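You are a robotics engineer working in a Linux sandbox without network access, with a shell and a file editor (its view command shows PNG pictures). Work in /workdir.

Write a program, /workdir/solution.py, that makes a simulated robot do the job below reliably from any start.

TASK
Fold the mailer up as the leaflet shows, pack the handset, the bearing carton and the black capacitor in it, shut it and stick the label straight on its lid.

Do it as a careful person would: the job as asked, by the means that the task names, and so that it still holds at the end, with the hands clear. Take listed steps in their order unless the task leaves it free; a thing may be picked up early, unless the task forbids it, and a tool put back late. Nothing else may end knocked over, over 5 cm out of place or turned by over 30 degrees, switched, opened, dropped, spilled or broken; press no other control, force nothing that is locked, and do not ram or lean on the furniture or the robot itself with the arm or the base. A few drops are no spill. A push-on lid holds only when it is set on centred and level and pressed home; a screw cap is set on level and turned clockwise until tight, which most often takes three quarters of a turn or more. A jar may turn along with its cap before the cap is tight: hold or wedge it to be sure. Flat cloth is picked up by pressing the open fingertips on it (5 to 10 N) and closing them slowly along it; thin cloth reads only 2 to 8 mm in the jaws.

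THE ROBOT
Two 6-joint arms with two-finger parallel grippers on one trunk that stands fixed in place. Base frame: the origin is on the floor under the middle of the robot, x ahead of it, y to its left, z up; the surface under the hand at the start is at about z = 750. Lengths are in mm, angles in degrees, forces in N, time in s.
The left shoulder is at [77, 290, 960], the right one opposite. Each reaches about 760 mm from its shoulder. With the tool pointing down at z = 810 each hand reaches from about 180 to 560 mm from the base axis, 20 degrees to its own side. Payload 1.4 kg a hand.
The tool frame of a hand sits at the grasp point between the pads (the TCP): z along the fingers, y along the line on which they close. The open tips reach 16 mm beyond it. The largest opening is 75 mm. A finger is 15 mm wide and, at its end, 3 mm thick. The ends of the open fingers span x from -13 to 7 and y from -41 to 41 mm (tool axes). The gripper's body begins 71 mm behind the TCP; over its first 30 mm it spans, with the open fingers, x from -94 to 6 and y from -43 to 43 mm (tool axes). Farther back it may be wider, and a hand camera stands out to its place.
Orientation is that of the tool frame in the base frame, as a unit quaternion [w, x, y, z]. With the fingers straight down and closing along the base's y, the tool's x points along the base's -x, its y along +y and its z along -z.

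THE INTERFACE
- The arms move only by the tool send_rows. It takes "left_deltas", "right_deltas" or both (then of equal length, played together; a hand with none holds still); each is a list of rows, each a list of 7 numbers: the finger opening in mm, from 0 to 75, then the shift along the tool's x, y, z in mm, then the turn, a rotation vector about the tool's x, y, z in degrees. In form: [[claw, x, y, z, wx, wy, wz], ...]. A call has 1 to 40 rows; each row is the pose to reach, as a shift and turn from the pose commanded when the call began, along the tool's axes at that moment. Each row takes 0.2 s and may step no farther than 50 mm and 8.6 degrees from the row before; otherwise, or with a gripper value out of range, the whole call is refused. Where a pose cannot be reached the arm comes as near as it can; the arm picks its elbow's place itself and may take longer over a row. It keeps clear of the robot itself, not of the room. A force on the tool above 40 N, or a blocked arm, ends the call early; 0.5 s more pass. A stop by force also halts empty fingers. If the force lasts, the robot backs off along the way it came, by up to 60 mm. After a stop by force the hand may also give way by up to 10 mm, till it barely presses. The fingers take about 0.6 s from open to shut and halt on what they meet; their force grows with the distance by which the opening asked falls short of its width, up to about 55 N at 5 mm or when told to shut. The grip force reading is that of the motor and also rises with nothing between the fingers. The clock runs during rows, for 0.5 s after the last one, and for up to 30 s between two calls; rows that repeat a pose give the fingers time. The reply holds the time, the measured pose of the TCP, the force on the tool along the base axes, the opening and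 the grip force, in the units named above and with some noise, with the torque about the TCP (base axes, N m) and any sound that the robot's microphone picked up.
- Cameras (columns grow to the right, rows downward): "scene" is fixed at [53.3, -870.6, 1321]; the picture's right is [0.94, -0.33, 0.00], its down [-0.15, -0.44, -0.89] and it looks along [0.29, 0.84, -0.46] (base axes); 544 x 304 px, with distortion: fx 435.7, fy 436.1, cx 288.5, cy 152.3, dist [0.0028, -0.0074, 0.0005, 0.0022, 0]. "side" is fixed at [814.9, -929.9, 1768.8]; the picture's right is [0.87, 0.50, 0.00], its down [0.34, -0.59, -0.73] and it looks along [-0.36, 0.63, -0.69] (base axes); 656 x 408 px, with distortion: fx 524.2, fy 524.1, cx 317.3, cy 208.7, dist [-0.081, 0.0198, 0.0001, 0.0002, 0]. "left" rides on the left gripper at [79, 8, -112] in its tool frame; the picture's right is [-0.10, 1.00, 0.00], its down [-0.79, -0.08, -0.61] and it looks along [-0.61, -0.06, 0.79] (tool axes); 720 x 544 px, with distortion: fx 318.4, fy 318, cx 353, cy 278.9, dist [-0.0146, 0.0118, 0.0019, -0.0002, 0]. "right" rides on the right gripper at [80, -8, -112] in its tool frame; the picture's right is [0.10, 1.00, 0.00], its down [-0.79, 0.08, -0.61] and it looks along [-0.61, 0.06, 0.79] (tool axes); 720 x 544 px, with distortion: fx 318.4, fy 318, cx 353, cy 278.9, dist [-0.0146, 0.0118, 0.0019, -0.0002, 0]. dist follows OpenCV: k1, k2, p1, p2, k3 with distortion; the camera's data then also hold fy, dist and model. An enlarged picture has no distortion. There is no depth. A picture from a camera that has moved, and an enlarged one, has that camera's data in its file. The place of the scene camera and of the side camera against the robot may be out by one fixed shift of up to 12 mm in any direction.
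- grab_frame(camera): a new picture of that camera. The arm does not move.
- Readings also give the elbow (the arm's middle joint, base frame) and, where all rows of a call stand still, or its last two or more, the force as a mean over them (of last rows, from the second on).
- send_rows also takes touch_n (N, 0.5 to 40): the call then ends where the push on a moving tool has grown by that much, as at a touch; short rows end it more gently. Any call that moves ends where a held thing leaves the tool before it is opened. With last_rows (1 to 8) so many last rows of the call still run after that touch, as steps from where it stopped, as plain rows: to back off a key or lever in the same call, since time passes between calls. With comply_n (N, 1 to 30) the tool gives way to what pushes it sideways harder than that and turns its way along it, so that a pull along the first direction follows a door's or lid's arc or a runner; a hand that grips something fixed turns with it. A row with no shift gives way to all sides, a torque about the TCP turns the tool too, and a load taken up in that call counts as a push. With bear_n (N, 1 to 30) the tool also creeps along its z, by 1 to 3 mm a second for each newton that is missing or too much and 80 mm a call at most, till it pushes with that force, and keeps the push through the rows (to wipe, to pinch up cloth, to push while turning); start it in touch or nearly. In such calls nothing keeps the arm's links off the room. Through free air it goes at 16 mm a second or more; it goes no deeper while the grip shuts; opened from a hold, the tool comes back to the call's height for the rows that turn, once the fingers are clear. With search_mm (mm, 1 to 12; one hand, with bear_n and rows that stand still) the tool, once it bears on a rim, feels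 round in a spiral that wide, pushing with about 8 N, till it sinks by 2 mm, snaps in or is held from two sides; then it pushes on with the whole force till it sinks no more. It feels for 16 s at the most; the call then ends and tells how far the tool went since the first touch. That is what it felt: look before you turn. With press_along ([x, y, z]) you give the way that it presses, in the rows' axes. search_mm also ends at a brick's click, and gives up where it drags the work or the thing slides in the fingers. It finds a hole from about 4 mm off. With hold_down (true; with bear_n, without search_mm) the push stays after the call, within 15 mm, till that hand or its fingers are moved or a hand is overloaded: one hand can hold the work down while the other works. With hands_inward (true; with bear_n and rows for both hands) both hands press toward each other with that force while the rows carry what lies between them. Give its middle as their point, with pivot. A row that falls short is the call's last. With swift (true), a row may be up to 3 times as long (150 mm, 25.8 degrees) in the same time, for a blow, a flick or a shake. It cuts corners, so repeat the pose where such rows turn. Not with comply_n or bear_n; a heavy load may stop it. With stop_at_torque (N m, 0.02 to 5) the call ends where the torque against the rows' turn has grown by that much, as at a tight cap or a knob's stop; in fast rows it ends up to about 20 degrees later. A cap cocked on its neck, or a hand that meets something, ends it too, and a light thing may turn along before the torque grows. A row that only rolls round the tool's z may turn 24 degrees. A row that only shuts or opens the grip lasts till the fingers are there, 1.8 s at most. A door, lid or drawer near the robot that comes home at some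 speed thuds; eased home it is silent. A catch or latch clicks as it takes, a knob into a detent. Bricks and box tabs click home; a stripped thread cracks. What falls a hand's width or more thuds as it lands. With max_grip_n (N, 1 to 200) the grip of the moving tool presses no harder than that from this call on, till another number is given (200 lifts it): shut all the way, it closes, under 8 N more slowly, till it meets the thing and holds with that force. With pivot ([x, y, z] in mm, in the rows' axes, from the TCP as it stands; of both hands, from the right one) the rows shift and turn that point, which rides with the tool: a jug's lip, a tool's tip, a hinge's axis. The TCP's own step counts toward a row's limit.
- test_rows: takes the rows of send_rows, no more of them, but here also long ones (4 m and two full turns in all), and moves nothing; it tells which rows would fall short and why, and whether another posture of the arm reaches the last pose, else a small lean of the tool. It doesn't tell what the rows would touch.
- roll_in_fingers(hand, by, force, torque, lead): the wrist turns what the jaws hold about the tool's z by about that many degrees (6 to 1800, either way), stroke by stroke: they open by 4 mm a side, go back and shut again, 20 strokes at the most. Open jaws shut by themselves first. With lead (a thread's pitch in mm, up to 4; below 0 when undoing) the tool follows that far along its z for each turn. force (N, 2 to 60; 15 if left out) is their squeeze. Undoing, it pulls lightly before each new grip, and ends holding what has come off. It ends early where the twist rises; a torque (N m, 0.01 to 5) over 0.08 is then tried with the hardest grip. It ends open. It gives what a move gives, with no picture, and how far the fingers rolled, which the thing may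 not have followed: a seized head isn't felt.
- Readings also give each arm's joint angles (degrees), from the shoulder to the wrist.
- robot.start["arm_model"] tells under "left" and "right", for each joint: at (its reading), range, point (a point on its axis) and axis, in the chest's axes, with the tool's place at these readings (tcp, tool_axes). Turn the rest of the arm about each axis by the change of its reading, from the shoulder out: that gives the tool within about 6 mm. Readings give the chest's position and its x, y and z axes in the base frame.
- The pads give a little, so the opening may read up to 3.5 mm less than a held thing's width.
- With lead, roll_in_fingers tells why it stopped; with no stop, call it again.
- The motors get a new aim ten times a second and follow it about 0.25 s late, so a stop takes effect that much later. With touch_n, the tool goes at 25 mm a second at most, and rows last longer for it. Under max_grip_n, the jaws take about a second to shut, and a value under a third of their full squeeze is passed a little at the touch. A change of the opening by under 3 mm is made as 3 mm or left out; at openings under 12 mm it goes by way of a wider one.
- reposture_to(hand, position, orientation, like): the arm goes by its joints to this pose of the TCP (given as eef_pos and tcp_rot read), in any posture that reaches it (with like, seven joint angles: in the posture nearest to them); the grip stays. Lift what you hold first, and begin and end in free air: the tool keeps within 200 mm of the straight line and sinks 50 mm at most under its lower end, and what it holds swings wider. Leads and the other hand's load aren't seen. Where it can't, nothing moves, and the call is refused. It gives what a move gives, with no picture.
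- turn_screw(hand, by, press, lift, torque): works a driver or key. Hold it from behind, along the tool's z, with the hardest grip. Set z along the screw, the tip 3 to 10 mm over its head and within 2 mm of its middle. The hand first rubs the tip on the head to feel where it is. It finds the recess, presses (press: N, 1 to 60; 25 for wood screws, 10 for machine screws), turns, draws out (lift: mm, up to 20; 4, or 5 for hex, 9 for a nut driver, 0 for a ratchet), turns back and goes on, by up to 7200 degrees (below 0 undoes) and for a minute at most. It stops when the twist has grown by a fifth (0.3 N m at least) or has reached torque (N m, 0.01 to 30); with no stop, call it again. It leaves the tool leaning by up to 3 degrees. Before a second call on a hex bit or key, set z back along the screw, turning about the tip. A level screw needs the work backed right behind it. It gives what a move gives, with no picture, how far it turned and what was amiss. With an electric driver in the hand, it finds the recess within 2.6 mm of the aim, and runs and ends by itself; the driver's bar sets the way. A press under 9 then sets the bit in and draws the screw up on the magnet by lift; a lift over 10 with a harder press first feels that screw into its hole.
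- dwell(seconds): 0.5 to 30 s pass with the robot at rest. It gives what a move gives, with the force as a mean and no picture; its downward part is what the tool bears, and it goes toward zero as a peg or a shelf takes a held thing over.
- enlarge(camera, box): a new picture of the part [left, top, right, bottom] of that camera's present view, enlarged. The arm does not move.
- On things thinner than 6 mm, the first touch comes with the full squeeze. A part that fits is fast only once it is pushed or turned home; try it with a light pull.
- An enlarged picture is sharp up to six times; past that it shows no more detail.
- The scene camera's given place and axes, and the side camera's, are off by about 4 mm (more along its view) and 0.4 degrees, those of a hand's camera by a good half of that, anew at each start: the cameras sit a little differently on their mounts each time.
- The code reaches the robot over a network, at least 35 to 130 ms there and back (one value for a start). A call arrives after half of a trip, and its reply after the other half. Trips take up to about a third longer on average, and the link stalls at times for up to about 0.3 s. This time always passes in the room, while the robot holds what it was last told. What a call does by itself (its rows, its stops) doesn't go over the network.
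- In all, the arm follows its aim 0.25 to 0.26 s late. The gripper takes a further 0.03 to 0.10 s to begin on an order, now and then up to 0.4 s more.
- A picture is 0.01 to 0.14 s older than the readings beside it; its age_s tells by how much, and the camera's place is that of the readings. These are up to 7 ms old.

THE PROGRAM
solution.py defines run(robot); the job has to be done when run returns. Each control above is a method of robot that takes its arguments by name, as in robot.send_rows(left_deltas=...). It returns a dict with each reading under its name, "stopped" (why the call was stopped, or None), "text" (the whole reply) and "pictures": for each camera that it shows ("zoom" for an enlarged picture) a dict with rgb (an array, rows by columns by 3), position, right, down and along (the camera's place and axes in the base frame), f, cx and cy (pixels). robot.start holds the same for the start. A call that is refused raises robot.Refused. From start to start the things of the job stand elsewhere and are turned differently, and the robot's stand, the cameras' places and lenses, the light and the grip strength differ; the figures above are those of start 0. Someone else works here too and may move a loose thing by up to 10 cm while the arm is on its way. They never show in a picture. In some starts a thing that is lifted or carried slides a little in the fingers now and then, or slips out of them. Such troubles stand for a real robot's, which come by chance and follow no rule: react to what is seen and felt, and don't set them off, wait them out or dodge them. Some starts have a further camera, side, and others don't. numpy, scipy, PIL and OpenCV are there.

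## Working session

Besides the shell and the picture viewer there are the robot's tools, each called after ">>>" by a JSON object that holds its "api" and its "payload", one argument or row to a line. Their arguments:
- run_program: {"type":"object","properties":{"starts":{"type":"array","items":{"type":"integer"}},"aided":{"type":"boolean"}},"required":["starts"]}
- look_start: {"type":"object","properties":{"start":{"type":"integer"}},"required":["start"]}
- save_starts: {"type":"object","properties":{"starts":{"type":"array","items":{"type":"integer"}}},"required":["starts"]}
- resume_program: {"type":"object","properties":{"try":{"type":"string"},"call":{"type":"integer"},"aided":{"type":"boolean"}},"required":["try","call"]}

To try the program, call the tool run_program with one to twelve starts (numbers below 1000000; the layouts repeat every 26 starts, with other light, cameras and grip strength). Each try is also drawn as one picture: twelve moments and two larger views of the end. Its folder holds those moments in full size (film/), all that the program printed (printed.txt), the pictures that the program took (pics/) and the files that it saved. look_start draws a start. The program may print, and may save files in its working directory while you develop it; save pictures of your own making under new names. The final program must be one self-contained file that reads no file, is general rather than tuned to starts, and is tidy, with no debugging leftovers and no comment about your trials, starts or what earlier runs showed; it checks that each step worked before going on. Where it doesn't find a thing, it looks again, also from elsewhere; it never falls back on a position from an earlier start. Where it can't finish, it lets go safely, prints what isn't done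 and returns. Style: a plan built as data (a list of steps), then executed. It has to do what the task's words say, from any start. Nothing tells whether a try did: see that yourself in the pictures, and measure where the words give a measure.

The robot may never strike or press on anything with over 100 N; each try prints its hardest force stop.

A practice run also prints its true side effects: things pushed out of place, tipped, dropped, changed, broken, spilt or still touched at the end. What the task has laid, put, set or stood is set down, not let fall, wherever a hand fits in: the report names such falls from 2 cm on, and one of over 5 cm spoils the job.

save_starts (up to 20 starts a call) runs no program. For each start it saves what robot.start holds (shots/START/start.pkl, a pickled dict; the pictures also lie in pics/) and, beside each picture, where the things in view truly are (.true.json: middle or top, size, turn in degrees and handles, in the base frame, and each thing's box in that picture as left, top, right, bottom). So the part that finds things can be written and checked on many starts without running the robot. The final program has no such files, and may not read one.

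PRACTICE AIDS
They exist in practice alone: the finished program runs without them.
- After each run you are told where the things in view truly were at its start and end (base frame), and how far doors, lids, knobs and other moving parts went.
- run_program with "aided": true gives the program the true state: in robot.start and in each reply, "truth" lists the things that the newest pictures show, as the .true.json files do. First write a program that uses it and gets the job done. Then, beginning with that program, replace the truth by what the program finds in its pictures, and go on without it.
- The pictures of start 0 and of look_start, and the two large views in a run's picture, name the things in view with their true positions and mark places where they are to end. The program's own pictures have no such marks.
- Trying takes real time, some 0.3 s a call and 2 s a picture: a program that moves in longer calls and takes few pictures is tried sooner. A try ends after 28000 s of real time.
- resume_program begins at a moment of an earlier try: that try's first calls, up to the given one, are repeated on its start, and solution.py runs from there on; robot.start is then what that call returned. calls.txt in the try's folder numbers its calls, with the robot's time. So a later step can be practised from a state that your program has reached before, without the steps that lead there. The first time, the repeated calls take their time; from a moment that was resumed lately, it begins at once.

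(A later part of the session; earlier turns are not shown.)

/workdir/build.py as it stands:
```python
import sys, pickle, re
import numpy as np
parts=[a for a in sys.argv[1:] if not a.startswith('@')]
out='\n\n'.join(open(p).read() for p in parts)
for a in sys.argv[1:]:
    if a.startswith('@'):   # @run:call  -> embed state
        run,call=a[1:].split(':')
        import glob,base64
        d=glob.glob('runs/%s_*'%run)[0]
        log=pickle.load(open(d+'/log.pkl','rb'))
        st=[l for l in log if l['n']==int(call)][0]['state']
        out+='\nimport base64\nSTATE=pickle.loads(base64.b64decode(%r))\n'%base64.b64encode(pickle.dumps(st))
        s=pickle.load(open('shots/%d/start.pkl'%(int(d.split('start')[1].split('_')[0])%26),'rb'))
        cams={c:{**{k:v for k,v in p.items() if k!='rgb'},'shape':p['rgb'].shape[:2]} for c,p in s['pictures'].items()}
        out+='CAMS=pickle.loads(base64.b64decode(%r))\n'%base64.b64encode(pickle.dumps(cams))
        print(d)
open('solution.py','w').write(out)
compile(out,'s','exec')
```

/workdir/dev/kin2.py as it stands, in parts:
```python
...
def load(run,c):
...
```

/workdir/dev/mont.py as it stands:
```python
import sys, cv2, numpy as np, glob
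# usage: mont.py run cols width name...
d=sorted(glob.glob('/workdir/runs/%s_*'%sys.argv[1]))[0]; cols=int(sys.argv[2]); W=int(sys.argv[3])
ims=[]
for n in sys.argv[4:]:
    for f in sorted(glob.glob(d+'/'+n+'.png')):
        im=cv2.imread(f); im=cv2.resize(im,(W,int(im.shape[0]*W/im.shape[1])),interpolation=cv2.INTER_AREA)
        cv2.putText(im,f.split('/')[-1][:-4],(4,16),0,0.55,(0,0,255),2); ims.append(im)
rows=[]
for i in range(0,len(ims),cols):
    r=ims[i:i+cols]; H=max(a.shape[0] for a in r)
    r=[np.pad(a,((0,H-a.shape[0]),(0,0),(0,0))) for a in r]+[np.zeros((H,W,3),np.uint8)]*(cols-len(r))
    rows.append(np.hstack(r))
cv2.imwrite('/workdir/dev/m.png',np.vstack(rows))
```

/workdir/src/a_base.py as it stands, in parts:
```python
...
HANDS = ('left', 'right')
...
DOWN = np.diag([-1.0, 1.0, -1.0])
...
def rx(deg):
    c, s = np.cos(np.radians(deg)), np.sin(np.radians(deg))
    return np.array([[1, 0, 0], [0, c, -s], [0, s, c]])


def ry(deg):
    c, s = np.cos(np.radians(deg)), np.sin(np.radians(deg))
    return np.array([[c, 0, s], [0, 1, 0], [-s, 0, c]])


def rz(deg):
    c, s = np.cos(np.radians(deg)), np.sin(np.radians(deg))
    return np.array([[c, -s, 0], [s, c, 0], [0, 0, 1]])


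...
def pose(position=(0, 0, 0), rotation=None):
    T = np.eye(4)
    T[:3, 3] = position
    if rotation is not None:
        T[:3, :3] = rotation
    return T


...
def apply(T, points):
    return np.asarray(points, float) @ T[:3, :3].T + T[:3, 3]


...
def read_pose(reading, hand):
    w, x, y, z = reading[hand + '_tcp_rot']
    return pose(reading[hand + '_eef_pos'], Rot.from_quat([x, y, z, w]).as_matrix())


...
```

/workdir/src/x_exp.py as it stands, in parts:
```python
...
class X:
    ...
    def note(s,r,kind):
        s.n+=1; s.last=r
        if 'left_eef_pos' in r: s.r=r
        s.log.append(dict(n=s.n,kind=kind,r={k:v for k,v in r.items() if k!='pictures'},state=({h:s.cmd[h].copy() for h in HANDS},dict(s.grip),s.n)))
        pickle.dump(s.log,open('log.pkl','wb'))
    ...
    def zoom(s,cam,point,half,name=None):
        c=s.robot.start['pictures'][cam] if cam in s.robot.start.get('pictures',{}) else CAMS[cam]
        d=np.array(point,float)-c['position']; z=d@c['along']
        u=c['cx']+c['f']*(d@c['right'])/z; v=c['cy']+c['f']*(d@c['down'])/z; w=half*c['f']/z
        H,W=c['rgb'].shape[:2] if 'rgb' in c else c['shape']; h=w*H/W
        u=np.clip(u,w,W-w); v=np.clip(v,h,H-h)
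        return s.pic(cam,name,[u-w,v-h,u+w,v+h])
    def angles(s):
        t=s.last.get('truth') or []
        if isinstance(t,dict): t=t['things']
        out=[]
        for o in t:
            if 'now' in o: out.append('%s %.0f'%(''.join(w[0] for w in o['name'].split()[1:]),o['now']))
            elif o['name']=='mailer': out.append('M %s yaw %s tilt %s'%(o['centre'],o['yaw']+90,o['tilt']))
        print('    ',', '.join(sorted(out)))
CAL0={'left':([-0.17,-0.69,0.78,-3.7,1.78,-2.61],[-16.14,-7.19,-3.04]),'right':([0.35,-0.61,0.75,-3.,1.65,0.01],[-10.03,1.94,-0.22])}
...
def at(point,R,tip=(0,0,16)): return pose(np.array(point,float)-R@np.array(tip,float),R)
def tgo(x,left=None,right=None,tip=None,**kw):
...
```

>>> {"api": "run_program", "payload": {
  "starts": [0],
  "aided": true
}}

```text
start 0: the program ran to its end; ended at 61 s after 27 calls; force stops 0; side effects: post box right side is still touched; picture: runs/010_start0/film.png
truly, at the start (base frame, mm): mailer middle [337.0, -90.0, 763.0], turned -90.0 degrees; handset middle [257.0, 289.0, 770.0], turned 30.0 degrees; mailer inside top [341.0, -90.0, 764.0], turned -90.0 degrees; bearing carton middle [340.0, 298.0, 770.0], turned -171.0 degrees; black capacitor middle [414.0, 258.0, 771.0], turned 12.0 degrees; label middle [377.0, -410.0, 837.0], turned -90.0 degrees; mailer left inner wall middle [337.0, 93.0, 763.0], turned to -0.0 degrees (shut 90.0, open 0.0); mailer left wall top middle [337.0, 60.0, 763.0], turned to -0.0 degrees (shut 90.0, open 0.0); mailer left outer wall middle [337.0, 27.0, 763.0], turned to 0.0 degrees (shut 90.0, open 0.0); mailer left front ear middle [252.0, 18.0, 763.0], turned to -0.0 degrees (shut 90.0, open 0.0); mailer front wall middle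 [250.0, -90.0, 763.0], turned to 0.0 degrees (shut 90.0, open 0.0); mailer left back ear middle [422.0, 18.0, 763.0], turned to 0.0 degrees (shut 90.0, open 0.0); mailer right front ear middle [252.0, -198.0, 763.0], turned to -0.0 degrees (shut 90.0, open 0.0); mailer right outer wall middle [337.0, -207.0, 763.0], turned to 0.0 degrees (shut 90.0, open 0.0); mailer right wall top middle [337.0, -240.0, 763.0], turned to -0.0 degrees (shut 90.0, open 0.0); mailer back wall middle [424.0, -90.0, 763.0], turned to -0.0 degrees (shut 90.0, open 0.0)
truly, at the end (base frame, mm): mailer middle [340.0, -87.0, 763.0], turned -91.0 degrees; handset middle [257.0, 289.0, 770.0], turned 30.0 degrees; mailer inside top [344.0, -87.0, 764.0], turned -91.0 degrees; bearing carton middle [340.0, 298.0, 770.0], turned -171.0 degrees; black capacitor middle [414.0, 258.0, 771.0], turned 12.0 degrees; label middle [377.0, -410.0, 837.0], turned -90.0 degrees; mailer right outer wall middle [338.0, -204.0, 763.0], turned to -0.0 degrees (shut 90.0, open 0.0); mailer right wall top middle [337.0, -237.0, 763.0], turned to 0.2 degrees (shut 90.0, open 0.0); mailer right inner wall middle [336.0, -270.0, 763.0], turned to -0.0 degrees (shut 90.0, open 0.0); mailer front wall middle [253.0, -85.0, 764.0], turned to 1.2 degrees (shut 90.0, open 0.0); mailer right back ear middle [423.0, -196.0, 763.0], turned to 0.0 degrees (shut 90.0, open 0.0); mailer left front ear middle [257.0, 23.0, 764.0], turned to 0.0 degrees (shut 90.0, open 0.0); mailer right front ear middle [252.0, -193.0, 764.0], turned to 0.0 degrees (shut 90.0, open 0.0); mailer left outer wall middle [342.0, 30.0, 763.0], turned to -0.0 degrees (shut 90.0, open 0.0); mailer left wall top middle [343.0, 64.0, 763.0], turned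 to -0.0 degrees (shut 90.0, open 0.0); packing board middle [419.0, -90.0, 756.0], turned -90.0 degrees
truly, parts that move: mailer left inner wall turns from 90 (shut) to 0 (open) degrees: -0 at the start, -0 to -0 on the way, -0 at the end; mailer left wall top turns from 90 (shut) to 0 (open) degrees: -0 at the start, -0 to -0 on the way, -0 at the end; mailer left outer wall turns from 90 (shut) to 0 (open) degrees: 0 at the start, 0 to 0 on the way, -0 at the end; mailer left front ear turns from 90 (shut) to 0 (open) degrees: -0 at the start, -0 to -0 on the way, 0 at the end; mailer front wall turns from 90 (shut) to 0 (open) degrees: 0 at the start, 0 to 1.2 on the way, 1.2 at the end; mailer left back ear turns from 90 (shut) to 0 (open) degrees: 0 at the start, 0 to 0 on the way, 0 at the end; mailer right front ear turns from 90 (shut) to 0 (open) degrees: -0 at the start, -0 to -0 on the way, 0 at the end; mailer right outer wall turns from 90 (shut) to 0 (open) degrees: 0 at the start, 0 to 0 on the way, -0 at the end
1 r tip [ 340.5 -203.8  800.5] err [-4.5  1.2  0.5] F [-4.1  2.4  0.6] w 0.0
2 r tip [ 345.4 -203.7  761.8] err [ 0.4  1.3 23.8] F [-2.1 -7.8 16.3] w 0.0
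3 l tip [207.7 -45.7 802.6] err [-1.3 -0.7  2.6] F [ 0.1 -0.8 -0.6] w 75.1
4 l tip [209.3 -49.5 762.1] err [ 0.3 -4.5  9.1] F [-0.4 -0.2  6.5] w 74.7
5 l tip [220. -47. 762.] err [-11.  -2.   9.] F [-2.5  3.5  4.1] w 75.1
6 l tip [239.7 -43.1 786.4] err [-4.6  1.9 -7.5] F [ 0.7 -2.4 -1.4] w 75.1
     M [340.0, -88.0, 763.0] yaw -1.0 tilt 0, fw 1, lfe 0, low -0, lwt 0, rbe 0, rfe 0, riw -0, row -0, rwt 0
8 l tip [253.6 -44.2 799.7] err [-3.4  0.8 -4.9] F [-0.5 -1.2 -1.6] w 75.1
     M [340.0, -88.0, 763.0] yaw -1.0 tilt 0, fw 1, lfe 0, low -0, lwt 0, rbe 0, rfe 0, riw -0, row -0, rwt 0
10 l tip [234.9 -45.9 774.1] err [ 1.2 -0.9  2.8] F [ 2.2 -2.   0.9] w 75.1
     M [340.0, -88.0, 763.0] yaw -1.0 tilt 0, fw 1, lfe 0, low -0, lwt 0, rbe 0, rfe 0, riw -0, row -0, rwt 0
12 l tip [278.4 -46.6 812.9] err [-2.6 -1.6  1.9] F [-2.6  3.2 -0.1] w 75.1
     M [340.0, -88.0, 763.0] yaw -1.0 tilt 0, fw 1, lfe 0, low -0, lwt -0, rbe 0, rfe 0, riw -0, row -0, rwt 0
14 l tip [244.3 -43.8 789.3] err [ 0.1  1.2 -4.6] F [ 1.   0.1 -0.6] w 75.1
     M [340.0, -88.0, 763.0] yaw -1.0 tilt 0, fw 1, lfe 0, low -0, lwt -0, rbe 0, rfe 0, riw -0, row -0, rwt 0
16 l tip [303.6 -46.  807.3] err [-1.4 -1.   2.7] F [-3.1  4.8  0.8] w 75.1
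     M [340.0, -88.0, 763.0] yaw -1.0 tilt 0, bw 0, fw 1, lfe 0, low -0, rbe 0, rfe 0, riw -0, row -0, rwt 0
18 l tip [265.2 -43.8 803.7] err [ 0.6  1.2 -4.4] F [ 1.2 -2.3  0. ] w 75.1
     M [340.0, -88.0, 763.0] yaw -1.0 tilt 0, fw 1, lfe 0, low -0, lwt -0, rbe 0, rfe 0, riw -0, row -0, rwt 0
20 l tip [319.6 -44.9 790.7] err [-2.9  0.1  3.7] F [-1.6  2.5  0.2] w 75.1
     M [340.0, -87.0, 763.0] yaw -1.0 tilt 0, bw 0, lbe 0, low -0, lwt -0, rbe 0, rfe 0, riw -0, row -0, rwt 0
22 l tip [290.6 -42.7 805.8] err [ 1.3  2.3 -4.5] F [ 1.4 -1.5 -0.4] w 75.1
     M [340.0, -87.0, 763.0] yaw -1.0 tilt 0, fw 1, lfe 0, low -0, lwt -0, rbe 0, rfe 0, riw -0, row -0, rwt 0
24 l tip [240.2 -43.7 784.3] err [ 0.8  1.3 -2.7] F [ 0.5 -0.4 -0.6] w 75.1
     M [340.0, -87.0, 763.0] yaw -1.0 tilt 0, fw 1, lfe 0, low -0, lwt -0, rbe 0, rfe 0, riw -0, row -0, rwt 0
     M [340.0, -87.0, 763.0] yaw -1.0 tilt 0, fw 1, lfe 0, low -0, lwt -0, rbe 0, rfe 0, riw -0, row -0, rwt 0
```

```bash
cd /workdir && cat >> src/x_exp.py <<'E'
def truth(x,name):
    for t in x.last.get('truth') or []:
        if t['name']==name: return t
def Mpose(x):
    t=truth(x,'mailer'); return pose(t['centre'],rz(t['yaw']+90))
E
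cat > exp/e6.py <<'E'
def run(robot):
    x=X(robot); M=pose((337,-90,763))
    Rr=rx(15)@DOWN
    tgo(x,right=at((330,-205,800),Rr),gr=0)
    tgo(x,right=at((330,-205,728),Rr),mm=10)
    for R,tip,g,push,mm in [(ry(-3)@rz(-90)@DOWN,(-1,-38,16),75,25,12),(ry(8)@rz(-90)@DOWN,(-1,3,16),0,25,12),(ry(-10)@rz(-90)@DOWN,(-1,-38,16),75,32,12),(ry(0)@rz(-90)@DOWN,(-1,3,16),0,35,6)]:
        def arc(a,r): return M@at((-56-r*np.cos(np.radians(a)),45,r*np.sin(np.radians(a))),R,tip)
        tgo(x,left=M@at((-128,45,40),R,tip),tip=tip,gl=g)
        tgo(x,left=M@at((-128,45,-10),R,tip),mm=10,tip=tip)
        tgo(x,left=M@at((-118+push,45,-10),R,tip),mm=5,tip=tip)
        tgo(x,left=M@at((-118+push+3,45,28),R,tip),mm=mm,tip=tip)
        x.zoom('side',(290,-90,780),150,'a%d'%x.n); x.angles(); M=Mpose(x)
        if truth(x,'mailer front wall')['now']>10: break
E
python3 build.py src/a_base.py src/x_exp.py exp/e6.py
```

```text
(no output)
```

>>> {"api": "run_program", "payload": {
  "starts": [0],
  "aided": true
}}

```text
start 0: the program ran to its end; ended at 35 s after 22 calls; force stops 0; side effects: post box right side is still touched; picture: runs/011_start0/film.png
truly, at the start (base frame, mm): mailer middle [337.0, -90.0, 763.0], turned -90.0 degrees; handset middle [257.0, 289.0, 770.0], turned 30.0 degrees; mailer inside top [341.0, -90.0, 764.0], turned -90.0 degrees; bearing carton middle [340.0, 298.0, 770.0], turned -171.0 degrees; black capacitor middle [414.0, 258.0, 771.0], turned 12.0 degrees; label middle [377.0, -410.0, 837.0], turned -90.0 degrees; mailer left inner wall middle [337.0, 93.0, 763.0], turned to -0.0 degrees (shut 90.0, open 0.0); mailer left wall top middle [337.0, 60.0, 763.0], turned to -0.0 degrees (shut 90.0, open 0.0);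 mailer left outer wall middle [337.0, 27.0, 763.0], turned to 0.0 degrees (shut 90.0, open 0.0); mailer left front ear middle [252.0, 18.0, 763.0], turned to -0.0 degrees (shut 90.0, open 0.0); mailer front wall middle [250.0, -90.0, 763.0], turned to 0.0 degrees (shut 90.0, open 0.0); mailer left back ear middle [422.0, 18.0, 763.0], turned to 0.0 degrees (shut 90.0, open 0.0); mailer right front ear middle [252.0, -198.0, 763.0], turned to -0.0 degrees (shut 90.0, open 0.0); mailer right outer wall middle [337.0, -207.0, 763.0], turned to 0.0 degrees (shut 90.0, open 0.0); mailer right wall top middle [337.0, -240.0, 763.0], turned to -0.0 degrees (shut 90.0, open 0.0); mailer back wall middle [424.0, -90.0, 763.0], turned to -0.0 degrees (shut 90.0, open 0.0)
truly, at the end (base frame, mm): mailer middle [355.0, -84.0, 763.0], turned -97.0 degrees; handset middle [257.0, 289.0, 770.0], turned 30.0 degrees; mailer inside top [358.0, -85.0, 764.0], turned -97.0 degrees; bearing carton middle [340.0, 298.0, 770.0], turned -171.0 degrees; black capacitor middle [414.0, 258.0, 771.0], turned 12.0 degrees; label middle [377.0, -410.0, 837.0], turned -90.0 degrees; mailer right outer wall middle [341.0, -200.0, 763.0], turned to -0.0 degrees (shut 90.0, open 0.0); mailer right wall top middle [337.0, -233.0, 763.0], turned to 0.3 degrees (shut 90.0, open 0.0); mailer front wall middle [268.0, -74.0, 763.0], turned to 0.1 degrees (shut 90.0, open 0.0); mailer right inner wall middle [333.0, -266.0, 763.0], turned to -0.0 degrees (shut 90.0, open 0.0); mailer left front ear middle [282.0, 33.0, 763.0], turned to -0.0 degrees (shut 90.0, open 0.0); mailer right front ear middle [257.0, -181.0, 764.0], turned to 1.3 degrees (shut 90.0, open 0.0); mailer right back ear middle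 [427.0, -201.0, 764.0], turned to 1.3 degrees (shut 90.0, open 0.0); mailer left outer wall middle [368.0, 32.0, 763.0], turned to -0.0 degrees (shut 90.0, open 0.0); packing board middle [419.0, -90.0, 756.0], turned -90.0 degrees; mailer left wall top middle [372.0, 65.0, 763.0], turned to 0.0 degrees (shut 90.0, open 0.0)
truly, parts that move: mailer left inner wall turns from 90 (shut) to 0 (open) degrees: -0 at the start, -0 to -0 on the way, -0 at the end; mailer left wall top turns from 90 (shut) to 0 (open) degrees: -0 at the start, -0 to -0 on the way, 0 at the end; mailer left outer wall turns from 90 (shut) to 0 (open) degrees: 0 at the start, -0.1 to 0 on the way, -0 at the end; mailer left front ear turns from 90 (shut) to 0 (open) degrees: -0 at the start, -0 to -0 on the way, -0 at the end; mailer front wall turns from 90 (shut) to 0 (open) degrees: 0 at the start, 0 to 1.8 on the way, 0.1 at the end; mailer left back ear turns from 90 (shut) to 0 (open) degrees: 0 at the start, 0 to 0 on the way, 0 at the end; mailer right front ear turns from 90 (shut) to 0 (open) degrees: -0 at the start, -0 to 1.3 on the way, 1.3 at the end; mailer right outer wall turns from 90 (shut) to 0 (open) degrees: 0 at the start, 0 to 0 on the way, -0 at the end
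1 r tip [ 329.4 -204.   803.1] err [-0.6  1.   3.1] F [-1.2  1.4  0.7] w 0.0
2 r tip [ 330.9 -204.3  761.3] err [ 0.9  0.7 33.3] F [-2.9 -6.5 24.4] w 0.0
3 l tip [208.3 -46.1 806.3] err [-0.7 -1.1  3.3] F [-2.2  3.4 -0.3] w 75.1
4 l tip [209.5 -49.1 762.2] err [ 0.5 -4.1  9.2] F [ 0.3 -1.1  6.7] w 75.1
5 l tip [220.7 -47.5 763.5] err [-23.3  -2.5  10.5] F [-7.3  1.8  3.9] w 75.1
6 l tip [239.8 -40.2 783.5] err [-7.2  4.8 -7.5] F [-0.1  0.1 -0.7] w 75.1
     M [341.0, -88.0, 763.0] yaw -1.0 tilt 0, fw 0, lfe -0, low -0, lwt 0, rbe 1, rfe 1, riw -0, row 0, rwt 0
8 l tip [216.4 -40.8 798.9] err [ 2.6 -0.  -4.1] F [ 2.6 -2.6 -1.3] w 0.0
9 l tip [217.1 -43.3 762.1] err [ 3.3 -2.5  9.1] F [ 2.3 -1.6  4.3] w 0.0
10 l tip [225.9 -41.9 761.5] err [-22.9  -0.6   8.5] F [-5.7  1.7  2.3] w 0.0
11 l tip [245.3 -38.8 784. ] err [-6.5  2.6 -7. ] F [-2.7  3.4 -0.5] w 0.0
     M [343.0, -87.0, 763.0] yaw -3.0 tilt 0, fw 0, lfe -0, low -0, lwt 0, rbe 1, rfe 1, riw -0, row -0, rwt 0
13 l tip [217.7 -34.8 799.8] err [ 0.2  0.6 -3.2] F [ 2.2 -0.9  0.3] w 75.1
14 l tip [218.5 -39.2 762.3] err [ 1.  -3.9  9.3] F [-1.4  0.9  5.5] w 74.7
15 l tip [231.9 -35.8 761.6] err [-27.6   1.7   8.6] F [-5.6  1.3  3.6] w 75.1
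16 l tip [251.  -33.8 783.8] err [-11.5   3.9  -7.2] F [ 0.6 -0.8 -1.1] w 75.1
     M [348.0, -86.0, 763.0] yaw -4.0 tilt 0, fw 0, lfe -0, low -0, lwt 0, rbe 1, rfe 1, riw -0, row -0, rwt 0
18 l tip [226.4 -32.1 799.5] err [ 2.9  0.1 -3.5] F [ 2.3 -3.8 -0.2] w 0.0
19 l tip [226.2 -35.4 761.9] err [ 2.7 -3.2  8.9] F [ 0.3 -0.7  4.4] w 0.0
20 l tip [239.1 -33.3 761.1] err [-29.3   2.    8.1] F [-6.9  2.7  4. ] w 0.0
21 l tip [265.1 -31.1 784.8] err [-6.2  4.4 -6.2] F [-0.1 -0.4 -1.2] w 0.0
     M [355.0, -84.0, 763.0] yaw -7.0 tilt 0, fw 0, lfe -0, low -0, lwt 0, rbe 1, rfe 1, riw -0, row -0, rwt 0
```

```bash
cd /workdir
cat >> src/x_exp.py <<'E'
CAL4={'left':([0.1,0.08,0.32,2.13,-0.29,-1.12],[8.22,2.98,-2.35]),'right':([0.06,-0.42,0.54,-0.07,0.72,-4.25],[-0.38,3.32,-1])}
E
cat > exp/e7.py <<'E'
def run(robot):
    CAL0.update(CAL4)
    x=X(robot)
    Rr=rx(25)@DOWN; Rl=rx(-25)@DOWN
    tgo(x,right=at((440,-110,800),Rr),left=at((440,130,800),Rl),gr=0,gl=0)
    tgo(x,right=at((440,-110,750),Rr),left=at((440,130,750),Rl),mm=10)
    tgo(x,right=at((385,-110,750),Rr),left=at((385,130,750),Rl),mm=10)
    tgo(x,right=at((385,-110,740),Rr),left=at((385,130,850),Rl),mm=15)
    x.zoom('side',(350,10,780),170,'a%d'%x.n); x.angles(); M=Mpose(x)
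    R=ry(-30)@rz(-90)@DOWN; tip=(-1,3,16)
    def arc(a,r): return M@at((-56-r*np.cos(np.radians(a)),30,r*np.sin(np.radians(a))),ry(-30+min(a,90)/3)@rz(-90)@DOWN,tip)
    tgo(x,left=M@at((-140,30,60),R,tip),tip=tip)
    tgo(x,left=M@at((-135,30,-12),R,tip),mm=10,tip=tip)
    tgo(x,left=M@at((-105,30,-12),R,tip),mm=10,tip=tip)
    tgo(x,left=[arc(a,45) for a in range(0,31,5)],mm=6,tip=tip)
    x.zoom('side',(350,10,780),170,'a%d'%x.n); x.angles()
    prev=30
    for A in (60,90,120,150):
        tgo(x,left=[arc(a,45) for a in range(prev,A+1,10)],mm=10,tip=tip)
        x.zoom('side',(350,10,780),170,'a%d'%x.n); x.angles()
        prev=max(A-70,10)
        tgo(x,left=[arc(a,45) for a in range(A,prev-1,-10)],mm=10,tip=tip)
        x.zoom('side',(350,10,780),170,'a%d'%x.n); x.angles()
    tgo(x,left=[arc(a,45) for a in range(prev,20,-10)],mm=10,tip=tip)
    x.zoom('side',(350,10,780),170,'a%d'%x.n); x.angles()
    x.note(robot.dwell(seconds=20),'dwell')
    x.zoom('side',(350,10,780),170,'a%d'%x.n); x.angles()
E
python3 build.py src/a_base.py src/x_exp.py exp/e7.py
```

```text
(no output)
```

>>> {"api": "run_program", "payload": {
  "starts": [4],
  "aided": true
}}

```text
start 4: the program ran to its end; ended at 61 s after 30 calls; force stops 0; side effects: post box right side is still touched; picture: runs/012_start4/film.png
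truly, at the start (base frame, mm): mailer middle [437.0, 10.0, 763.0], turned -90.0 degrees; handset middle [420.0, 396.0, 770.0], turned -44.0 degrees; mailer inside top [441.0, 10.0, 764.0], turned -90.0 degrees; bearing carton middle [320.0, 214.0, 770.0], turned 106.0 degrees; black capacitor middle [486.0, 304.0, 771.0], turned -36.0 degrees; label middle [477.0, -310.0, 837.0], turned -90.0 degrees; mailer right front ear middle [352.0, -98.0, 763.0], turned to -0.0 degrees (shut 90.0, open 0.0); mailer front wall middle [350.0, 10.0, 763.0], turned to 0.0 degrees (shut 90.0, open 0.0); mailer left front ear middle [352.0, 118.0, 763.0], turned to -0.0 degrees (shut 90.0, open 0.0); mailer left inner wall middle [437.0, 193.0, 763.0], turned to -0.0 degrees (shut 90.0, open 0.0); mailer left wall top middle [437.0, 160.0, 763.0], turned to -0.0 degrees (shut 90.0, open 0.0); mailer left outer wall middle [437.0, 127.0, 763.0], turned to 0.0 degrees (shut 90.0, open 0.0); mailer right outer wall middle [437.0, -107.0, 763.0], turned to 0.0 degrees (shut 90.0, open 0.0); mailer right wall top middle [437.0, -140.0, 763.0], turned to -0.0 degrees (shut 90.0, open 0.0); mailer right inner wall middle [437.0, -173.0, 763.0], turned to -0.0 degrees (shut 90.0, open 0.0); mailer left back ear middle [522.0, 118.0, 763.0], turned to 0.0 degrees (shut 90.0, open 0.0)
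truly, at the end (base frame, mm): mailer middle [419.0, 13.0, 763.0], turned -95.0 degrees; handset middle [420.0, 396.0, 770.0], turned -44.0 degrees; mailer inside top [423.0, 12.0, 764.0], turned -95.0 degrees; bearing carton middle [320.0, 214.0, 770.0], turned 106.0 degrees; black capacitor middle [486.0, 304.0, 771.0], turned -36.0 degrees; label middle [477.0, -310.0, 837.0], turned -90.0 degrees; mailer right outer wall middle [409.0, -104.0, 763.0], turned to 0.0 degrees (shut 90.0, open 0.0); mailer right wall top middle [406.0, -137.0, 763.0], turned to 0.1 degrees (shut 90.0, open 0.0); mailer front wall middle [333.0, 20.0, 763.0], turned to 0.0 degrees (shut 90.0, open 0.0); mailer right inner wall middle [404.0, -170.0, 763.0], turned to -0.0 degrees (shut 90.0, open 0.0); mailer right back ear middle [495.0, -102.0, 763.0], turned to 0.6 degrees (shut 90.0, open 0.0); mailer right front ear middle [325.0, -88.0, 763.0], turned to 0.6 degrees (shut 90.0, open 0.0); mailer left front ear middle [343.0, 128.0, 763.0], turned to -0.1 degrees (shut 90.0, open 0.0); mailer back wall middle [506.0, 5.0, 763.0], turned to 0.0 degrees (shut 90.0, open 0.0); mailer left outer wall middle [429.0, 129.0, 763.0], turned to -0.0 degrees (shut 90.0, open 0.0); packing board middle [519.0, 10.0, 756.0], turned -90.0 degrees
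truly, parts that move: mailer right front ear turns from 90 (shut) to 0 (open) degrees: -0 at the start, -0 to 2.9 on the way, 0.6 at the end; mailer front wall turns from 90 (shut) to 0 (open) degrees: 0 at the start, 0 to 5.5 on the way, 0 at the end; mailer left front ear turns from 90 (shut) to 0 (open) degrees: -0 at the start, -0.1 to -0 on the way, -0.1 at the end; mailer left inner wall turns from 90 (shut) to 0 (open) degrees: -0 at the start, -0 to -0 on the way, -0 at the end; mailer left wall top turns from 90 (shut) to 0 (open) degrees: -0 at the start, -0 to 0.1 on the way, 0 at the end; mailer left outer wall turns from 90 (shut) to 0 (open) degrees: 0 at the start, -0.1 to 0 on the way, -0 at the end; mailer right outer wall turns from 90 (shut) to 0 (open) degrees: 0 at the start, 0 to 3.3 on the way, 0 at the end; mailer right wall top turns from 90 (shut) to 0 (open) degrees: -0 at the start, -0 to 0.1 on the way, 0.1 at the end
23.8  2.6 13.3] F [ 4.7 -2.2  4.8] w 0.0
4 l tip [382.1 131.9 844.4] err [-2.9  1.9 -5.6] F [ 0.2  1.  -0.6] w 0.0
4 r tip [ 408.6 -107.3  762.5] err [23.6  2.7 22.5] F [ 2.1 -2.8 12. ] w 0.0
     M [408.0, 9.0, 763.0] yaw 0.0 tilt 0, lbe 0, lfe 0, liw -0, low -0, lwt 0, rbe 0, rfe 0, riw -0, row -0, rwt 0
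6 l tip [267.6  37.2 825.4] err [-0.4 -1.8  2.4] F [-0.1  0.6  0.6] w 0.0
7 l tip [272.1  35.5 754.7] err [-0.9 -3.5  3.7] F [-0.1  1.7  2. ] w 0.0
8 l tip [280.3  41.3 750.6] err [-22.7   2.3  -0.4] F [-9.1  0.3  6.7] w 0.0
9 l tip [300.9  49.7 775.4] err [-12.2  10.7 -10.1] F [-1.7  1.  -1.2] w 0.0
     M [415.0, 11.0, 768.0] yaw -3.0 tilt 3, bw 0, fw 6, lfe 0, low -0, rbe 3, rfe 3, riw -0, row 3, rwt 0
11 l tip [331.   35.8 806.3] err [ 1.5 -3.2  4.3] F [-1.3 -0.2 -0.5] w 0.0
     M [419.0, 12.0, 763.0] yaw -5.0 tilt 0, bw 0, fw 0, lfe -0, low -0, rbe 1, rfe 1, riw -0, row 0, rwt 0
13 l tip [308.2  36.7 774.5] err [ 0.5 -2.3  3.7] F [ 0.9 -2.  -0.9] w 0.0
     M [419.0, 12.0, 763.0] yaw -5.0 tilt 0, bw 0, fw 0, lfe -0, low -0, rbe 1, rfe 1, riw -0, row 0, rwt 0
15 l tip [351.1  38.9 811.3] err [-0.9 -0.1  3.3] F [-2.4  2.2 -0.2] w 0.0
     M [419.0, 12.0, 763.0] yaw -5.0 tilt 0, bw 0, fw 0, lfe -0, low -0, lwt 0, rbe 1, rfe 1, riw -0, row 0, rwt 0
17 l tip [310.3  38.3 778.2] err [ 0.5 -0.7 -0.2] F [ 1.1 -2.  -0.1] w 0.0
     M [419.0, 12.0, 763.0] yaw -5.0 tilt 0, bw 0, fw 0, lfe -0, low -0, rbe 1, rfe 1, riw -0, row 0, rwt 0
19 l tip [374.   39.3 805.1] err [-0.5  0.3  3.2] F [-2.6  1.1 -0.2] w 0.0
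     M [419.0, 12.0, 763.0] yaw -5.0 tilt 0, bw 0, fw 0, lfe -0, low -0, lwt 0, rbe 1, rfe 1, riw -0, row 0, rwt 0
21 l tip [322.5  39.5 793.6] err [-0.6  0.5 -3.9] F [ 1.7 -1.4 -0.1] w 0.0
     M [419.0, 12.0, 763.0] yaw -5.0 tilt 0, bw 0, fw 0, lfe -0, low -0, rbe 1, rfe 1, riw -0, row 0, rwt 0
23 l tip [388.4  39.8 789.1] err [-2.6  0.8  3.6] F [-3.8  2.8 -0.2] w 0.0
     M [419.0, 12.0, 763.0] yaw -5.0 tilt 0, bw 0, fw 0, lfe -0, low -0, lwt 0, rbe 1, rfe 1, riw -0, row 0, rwt 0
25 l tip [344.6  39.6 803.9] err [ 0.4  0.6 -3.5] F [ 2.6 -2.3 -1. ] w 0.0
     M [419.0, 12.0, 763.0] yaw -5.0 tilt 0, bw 0, fw 0, lfe -0, low -0, lwt 0, rbe 1, rfe 1, riw -0, row 0, rwt 0
27 l tip [313.7  39.4 782.9] err [ 0.7  0.4 -2.6] F [ 2.  -3.  -1.4] w 0.0
     M [419.0, 12.0, 763.0] yaw -5.0 tilt 0, bw 0, fw 0, lfe -0, low -0, rbe 1, rfe 1, riw -0, row 0, rwt 0
     M [419.0, 13.0, 763.0] yaw -5.0 tilt 0, bw 0, fw 0, lfe -0, low -0, rbe 1, rfe 1, riw -0, row 0, rwt 0
```

```bash
cd /workdir && cat > exp/e8.py <<'E'
def run(robot):
    CAL0.update(CAL4)
    x=X(robot)
    Rr=rx(30)@DOWN; Rl=rx(-30)@DOWN
    q=dict(mm=20)
    import io,contextlib
    def T(**k):
        with contextlib.redirect_stdout(io.StringIO()): tgo(x,**k)
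    T(right=at((410,-55,800),Rr),left=at((410,75,800),Rl),gr=0,gl=0)
    T(right=at((410,-55,753),Rr),left=at((410,75,753),Rl),mm=10)
    T(right=at((335,-55,753),Rr),left=at((335,75,753),Rl),mm=10)
    T(right=at((352,-55,790),Rr),left=at((335,100,850),Rl),mm=15)
    x.zoom('side',(350,10,780),170,'a%d'%x.n); x.angles(); M=Mpose(x)
    T(right=[M@at((-20,-60,20),Rr),M@at((-20,-60,-25),Rr)],mm=10)
    R=ry(-30)@rz(-90)@DOWN; tip=(-1,3,16)
    def arc(a,r): return M@at((-56-r*np.cos(np.radians(a)),65,r*np.sin(np.radians(a))),ry(-30+min(a,90)/3)@rz(-90)@DOWN,tip)
    T(left=M@at((-140,65,60),R,tip),tip=tip)
    T(left=M@at((-135,65,-12),R,tip),mm=10,tip=tip)
    tgo(x,left=M@at((-105,65,-12),R,tip),mm=10,tip=tip)
    tgo(x,left=[arc(a,42) for a in range(0,31,5)],mm=6,tip=tip)
    x.zoom('side',(350,10,780),170,'a%d'%x.n); x.angles()
    prev=30
    for A in (60,90,120):
        tgo(x,left=[arc(a,42) for a in range(prev,A+1,10)],mm=10,tip=tip)
        x.zoom('side',(350,10,780),170,'a%d'%x.n); x.angles()
        prev=max(A-70,10)
        T(left=[arc(a,42) for a in range(A,prev-1,-10)],mm=10,tip=tip)
        x.zoom('side',(350,10,780),170,'a%d'%x.n); x.angles()
    T(left=[arc(a,42) for a in range(prev,20,-10)],mm=10,tip=tip)
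    x.zoom('side',(350,10,780),170,'a%d'%x.n); x.angles()
    x.note(robot.dwell(seconds=20),'dwell')
    x.zoom('side',(350,10,780),170,'a%d'%x.n); x.angles()
E
python3 build.py src/a_base.py src/x_exp.py exp/e8.py
```

```text
(no output)
```

>>> {"api": "run_program", "payload": {
  "starts": [4],
  "aided": true
}}

```text
start 4: the program ran to its end; ended at 58 s after 27 calls; force stops 0; side effects: post box is still touched; picture: runs/013_start4/film.png
truly, at the start (base frame, mm): mailer middle [437.0, 10.0, 763.0], turned -90.0 degrees; handset middle [420.0, 396.0, 770.0], turned -44.0 degrees; mailer inside top [441.0, 10.0, 764.0], turned -90.0 degrees; bearing carton middle [320.0, 214.0, 770.0], turned 106.0 degrees; black capacitor middle [486.0, 304.0, 771.0], turned -36.0 degrees; label middle [477.0, -310.0, 837.0], turned -90.0 degrees; mailer right front ear middle [352.0, -98.0, 763.0], turned to -0.0 degrees (shut 90.0, open 0.0); mailer front wall middle [350.0, 10.0, 763.0], turned to 0.0 degrees (shut 90.0, open 0.0); mailer left front ear middle [352.0, 118.0, 763.0], turned to -0.0 degrees (shut 90.0, open 0.0); mailer left inner wall middle [437.0, 193.0, 763.0], turned to -0.0 degrees (shut 90.0, open 0.0); mailer left wall top middle [437.0, 160.0, 763.0], turned to -0.0 degrees (shut 90.0, open 0.0); mailer left outer wall middle [437.0, 127.0, 763.0], turned to 0.0 degrees (shut 90.0, open 0.0); mailer right outer wall middle [437.0, -107.0, 763.0], turned to 0.0 degrees (shut 90.0, open 0.0); mailer right wall top middle [437.0, -140.0, 763.0], turned to -0.0 degrees (shut 90.0, open 0.0); mailer right inner wall middle [437.0, -173.0, 763.0], turned to -0.0 degrees (shut 90.0, open 0.0); mailer left back ear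 middle [522.0, 118.0, 763.0], turned to 0.0 degrees (shut 90.0, open 0.0)
truly, at the end (base frame, mm): mailer middle [413.0, 10.0, 763.0], turned -93.0 degrees; handset middle [420.0, 396.0, 770.0], turned -44.0 degrees; mailer inside top [417.0, 10.0, 764.0], turned -93.0 degrees; bearing carton middle [320.0, 214.0, 770.0], turned 106.0 degrees; black capacitor middle [486.0, 304.0, 771.0], turned -36.0 degrees; label middle [477.0, -310.0, 837.0], turned -90.0 degrees; mailer right outer wall middle [406.0, -107.0, 763.0], turned to 0.0 degrees (shut 90.0, open 0.0); mailer left front ear middle [335.0, 123.0, 763.0], turned to 0.0 degrees (shut 90.0, open 0.0); mailer front wall middle [327.0, 15.0, 763.0], turned to 0.4 degrees (shut 90.0, open 0.0); mailer right front ear middle [322.0, -93.0, 763.0], turned to 0.0 degrees (shut 90.0, open 0.0); mailer right wall top middle [404.0, -140.0, 763.0], turned to -0.0 degrees (shut 90.0, open 0.0); mailer right back ear middle [492.0, -103.0, 763.0], turned to 0.0 degrees (shut 90.0, open 0.0); mailer right inner wall middle [402.0, -173.0, 763.0], turned to -0.0 degrees (shut 90.0, open 0.0); mailer back wall middle [500.0, 5.0, 763.0], turned to 0.0 degrees (shut 90.0, open 0.0); mailer left outer wall middle [421.0, 127.0, 763.0], turned to 0.0 degrees (shut 90.0, open 0.0); mailer left wall top middle [423.0, 160.0, 763.0], turned to -0.0 degrees (shut 90.0, open 0.0)
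truly, parts that move: mailer right front ear turns from 90 (shut) to 0 (open) degrees: -0 at the start, -0 to -0 on the way, 0 at the end; mailer front wall turns from 90 (shut) to 0 (open) degrees: 0 at the start, 0 to 0.4 on the way, 0.4 at the end; mailer left front ear turns from 90 (shut) to 0 (open) degrees: -0 at the start, -0 to -0 on the way, 0 at the end; mailer left inner wall turns from 90 (shut) to 0 (open) degrees: -0 at the start, -0 to -0 on the way, 0 at the end; mailer left wall top turns from 90 (shut) to 0 (open) degrees: -0 at the start, -0 to -0 on the way, -0 at the end; mailer left outer wall turns from 90 (shut) to 0 (open) degrees: 0 at the start, 0 to 0 on the way, 0 at the end; mailer right outer wall turns from 90 (shut) to 0 (open) degrees: 0 at the start, 0 to 0 on the way, 0 at the end; mailer right wall top turns from 90 (shut) to 0 (open) degrees: -0 at the start, -0 to -0 on the way, -0 at the end
     M [407.0, 8.0, 763.0] yaw 0.0 tilt 0, fw 0, lfe 0, liw 0, low 0, lwt 0, rbe 0, rfe 0, riw 0, row -0, rwt 0
9 l tip [280.1  75.2 749.3] err [-21.9   2.2  -1.7] F [-10.8   0.3   6.2] w 0.0
10 l tip [311.2  75.5 779.1] err [-3.4  2.5 -4.9] F [ 0.4 -0.4 -1.4] w 0.0
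     M [413.0, 9.0, 763.0] yaw -3.0 tilt 0, bw 0, fw 0, lfe 0, low 0, rbe 0, rfe 0, riw 0, row 0, rwt 0
12 l tip [329.2  73.3 801.7] err [-0.8  0.3  2.3] F [-2.   2.1 -0.4] w 0.0
     M [413.0, 9.0, 763.0] yaw -3.0 tilt 0, bw 0, fw 0, lfe 0, low 0, lwt -0, rbe 0, rfe 0, riw 0, row 0, rwt 0
     M [413.0, 9.0, 763.0] yaw -3.0 tilt 0, bw 0, fw 0, lfe 0, low 0, rbe 0, rfe 0, riw 0, row 0, rwt 0
16 l tip [350.9  73.7 807.5] err [-0.1  0.7  2.5] F [-3.3  2.4  0.8] w 0.0
     M [413.0, 9.0, 763.0] yaw -3.0 tilt 0, bw 0, fw 0, lfe 0, low 0, lwt -0, rbe 0, rfe 0, riw 0, row 0, rwt 0
     M [413.0, 10.0, 763.0] yaw -3.0 tilt 0, bw 0, fw 0, lfe 0, low 0, rbe 0, rfe 0, riw 0, row 0, rwt 0
20 l tip [371.7  73.  801. ] err [-0.3  0.   1.7] F [-3.7  2.5  0.6] w 0.0
     M [413.0, 10.0, 763.0] yaw -3.0 tilt 0, bw 0, fw 0, lfe 0, low 0, lwt -0, rbe 0, rfe 0, riw 0, row 0, rwt -0
     M [413.0, 10.0, 763.0] yaw -3.0 tilt 0, bw 0, fw 0, lfe 0, low 0, lwt -0, rbe 0, rfe 0, riw -0, row 0, rwt -0
     M [413.0, 10.0, 763.0] yaw -3.0 tilt 0, bw 0, fw 0, lfe 0, low 0, lwt -0, rbe 0, rfe 0, riw -0, row 0, rwt -0
     M [413.0, 10.0, 763.0] yaw -3.0 tilt 0, bw 0, fw 0, lfe 0, low 0, lwt -0, rbe 0, rfe 0, riw -0, row 0, rwt -0
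```

```bash
cd /workdir && cat > dev/lg.py <<'E'
import sys,pickle,glob
exec(open('/workdir/src/a_base.py').read()); np.set_printoptions(precision=1,suppress=True,linewidth=200)
L=pickle.load(open(sorted(glob.glob('/workdir/runs/%s_*'%sys.argv[1]))[0]+'/log.pkl','rb'))
for l in L:
    if int(sys.argv[2])<=l['n']<=int(sys.argv[3]) and l['kind']=='rows':
        for h in HANDS:
            T=read_pose(l['r'],h); print(l['n'],h[0],apply(T,(0,0,16)),'cmd',apply(l['state'][0][h],(0,0,16)),'F',l['r'][h+'_ft_force'])
E
python3 dev/lg.py 013 2 4; python3 dev/mont.py 013 2 600 a4 a10
```

```text
2 l [417.5  70.1 766.1] cmd [413.   68.9 757.3] F [-1.2, 2.2, 3.5]
2 r [414.  -52.3 766.7] cmd [411.6 -53.5 755.9] F [-0.7, -1.0, 3.1]
3 l [362.5  61.5 768.4] cmd [337.9  67.9 757.4] F [3.6, 0.8, 2.9]
3 r [360.2 -47.3 767.6] cmd [336.6 -53.3 756.1] F [3.4, -0.8, 2.3]
4 l [334.1  95.5 848.3] cmd [337.6  93.8 854.3] F [-0.2, 0.4, -0.6]
4 r [348.8 -53.8 786.9] cmd [353.7 -53.3 793.3] F [-0.4, 0.2, -1.6]
```

View /workdir/dev/m.png

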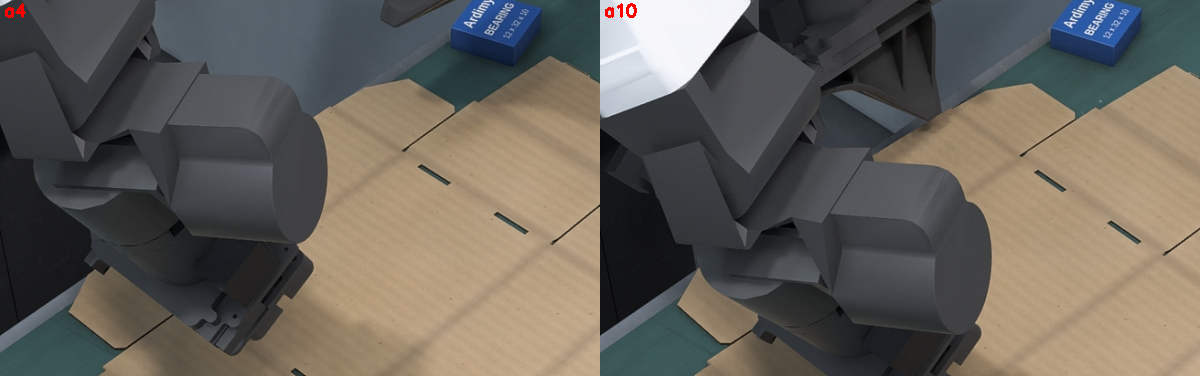

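```bash
cd /workdir
cat >> src/x_exp.py <<'E'
import io,contextlib
def qgo(x,**k):
    b=io.StringIO()
    with contextlib.redirect_stdout(b): r=tgo(x,**k)
    for l in b.getvalue().split('\n'):
        if '!!!' in l or 'TEXT' in l: print(l)
    return r
E
cat > exp/e8.py <<'E'
def run(robot):
    CAL0.update(CAL4)
    x=X(robot)
    Rr=rx(30)@DOWN
    T=lambda **k: qgo(x,**k)
    T(right=at((505,-175,800),DOWN),left=at((505,195,800),DOWN),gr=0,gl=0)
    T(right=at((505,-175,755),DOWN),left=at((505,195,755),DOWN),mm=10)
    tgo(x,right=at((420,-175,755),DOWN),left=at((420,195,755),DOWN),mm=10)
    T(right=at((440,-175,820),DOWN),left=at((440,195,820),DOWN),mm=15)
    x.zoom('side',(350,10,780),170,'a%d'%x.n); x.angles(); M=Mpose(x)
    T(right=[M@at((-20,-60,30),Rr),M@at((-20,-60,-25),Rr)],mm=15)
    R=ry(-30)@rz(-90)@DOWN; tip=(-1,3,16)
    def arc(a,r): return M@at((-56-r*np.cos(np.radians(a)),65,r*np.sin(np.radians(a))),ry(-30+min(a,90)/3)@rz(-90)@DOWN,tip)
    T(left=M@at((-140,65,60),R,tip),tip=tip)
    T(left=M@at((-135,65,-12),R,tip),mm=10,tip=tip)
    tgo(x,left=M@at((-105,65,-12),R,tip),mm=10,tip=tip)
    tgo(x,left=[arc(a,42) for a in range(0,31,5)],mm=6,tip=tip)
    x.zoom('side',(350,10,780),170,'a%d'%x.n); x.angles()
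    if truth(x,'mailer front wall')['now']<8: return
    prev=30
    for A in (60,90,120):
        tgo(x,left=[arc(a,42) for a in range(prev,A+1,10)],mm=10,tip=tip)
        x.zoom('side',(350,10,780),170,'a%d'%x.n); x.angles()
        prev=max(A-70,10)
        T(left=[arc(a,42) for a in range(A,prev-1,-10)],mm=10,tip=tip)
        x.zoom('side',(350,10,780),170,'a%d'%x.n); x.angles()
    T(left=[arc(a,42) for a in range(prev,20,-10)],mm=10,tip=tip)
    x.zoom('side',(350,10,780),170,'a%d'%x.n); x.angles()
    x.note(robot.dwell(seconds=20),'dwell')
    x.zoom('side',(350,10,780),170,'a%d'%x.n); x.angles()
E
python3 build.py src/a_base.py src/x_exp.py exp/e8.py
```

```text
(no output)
```

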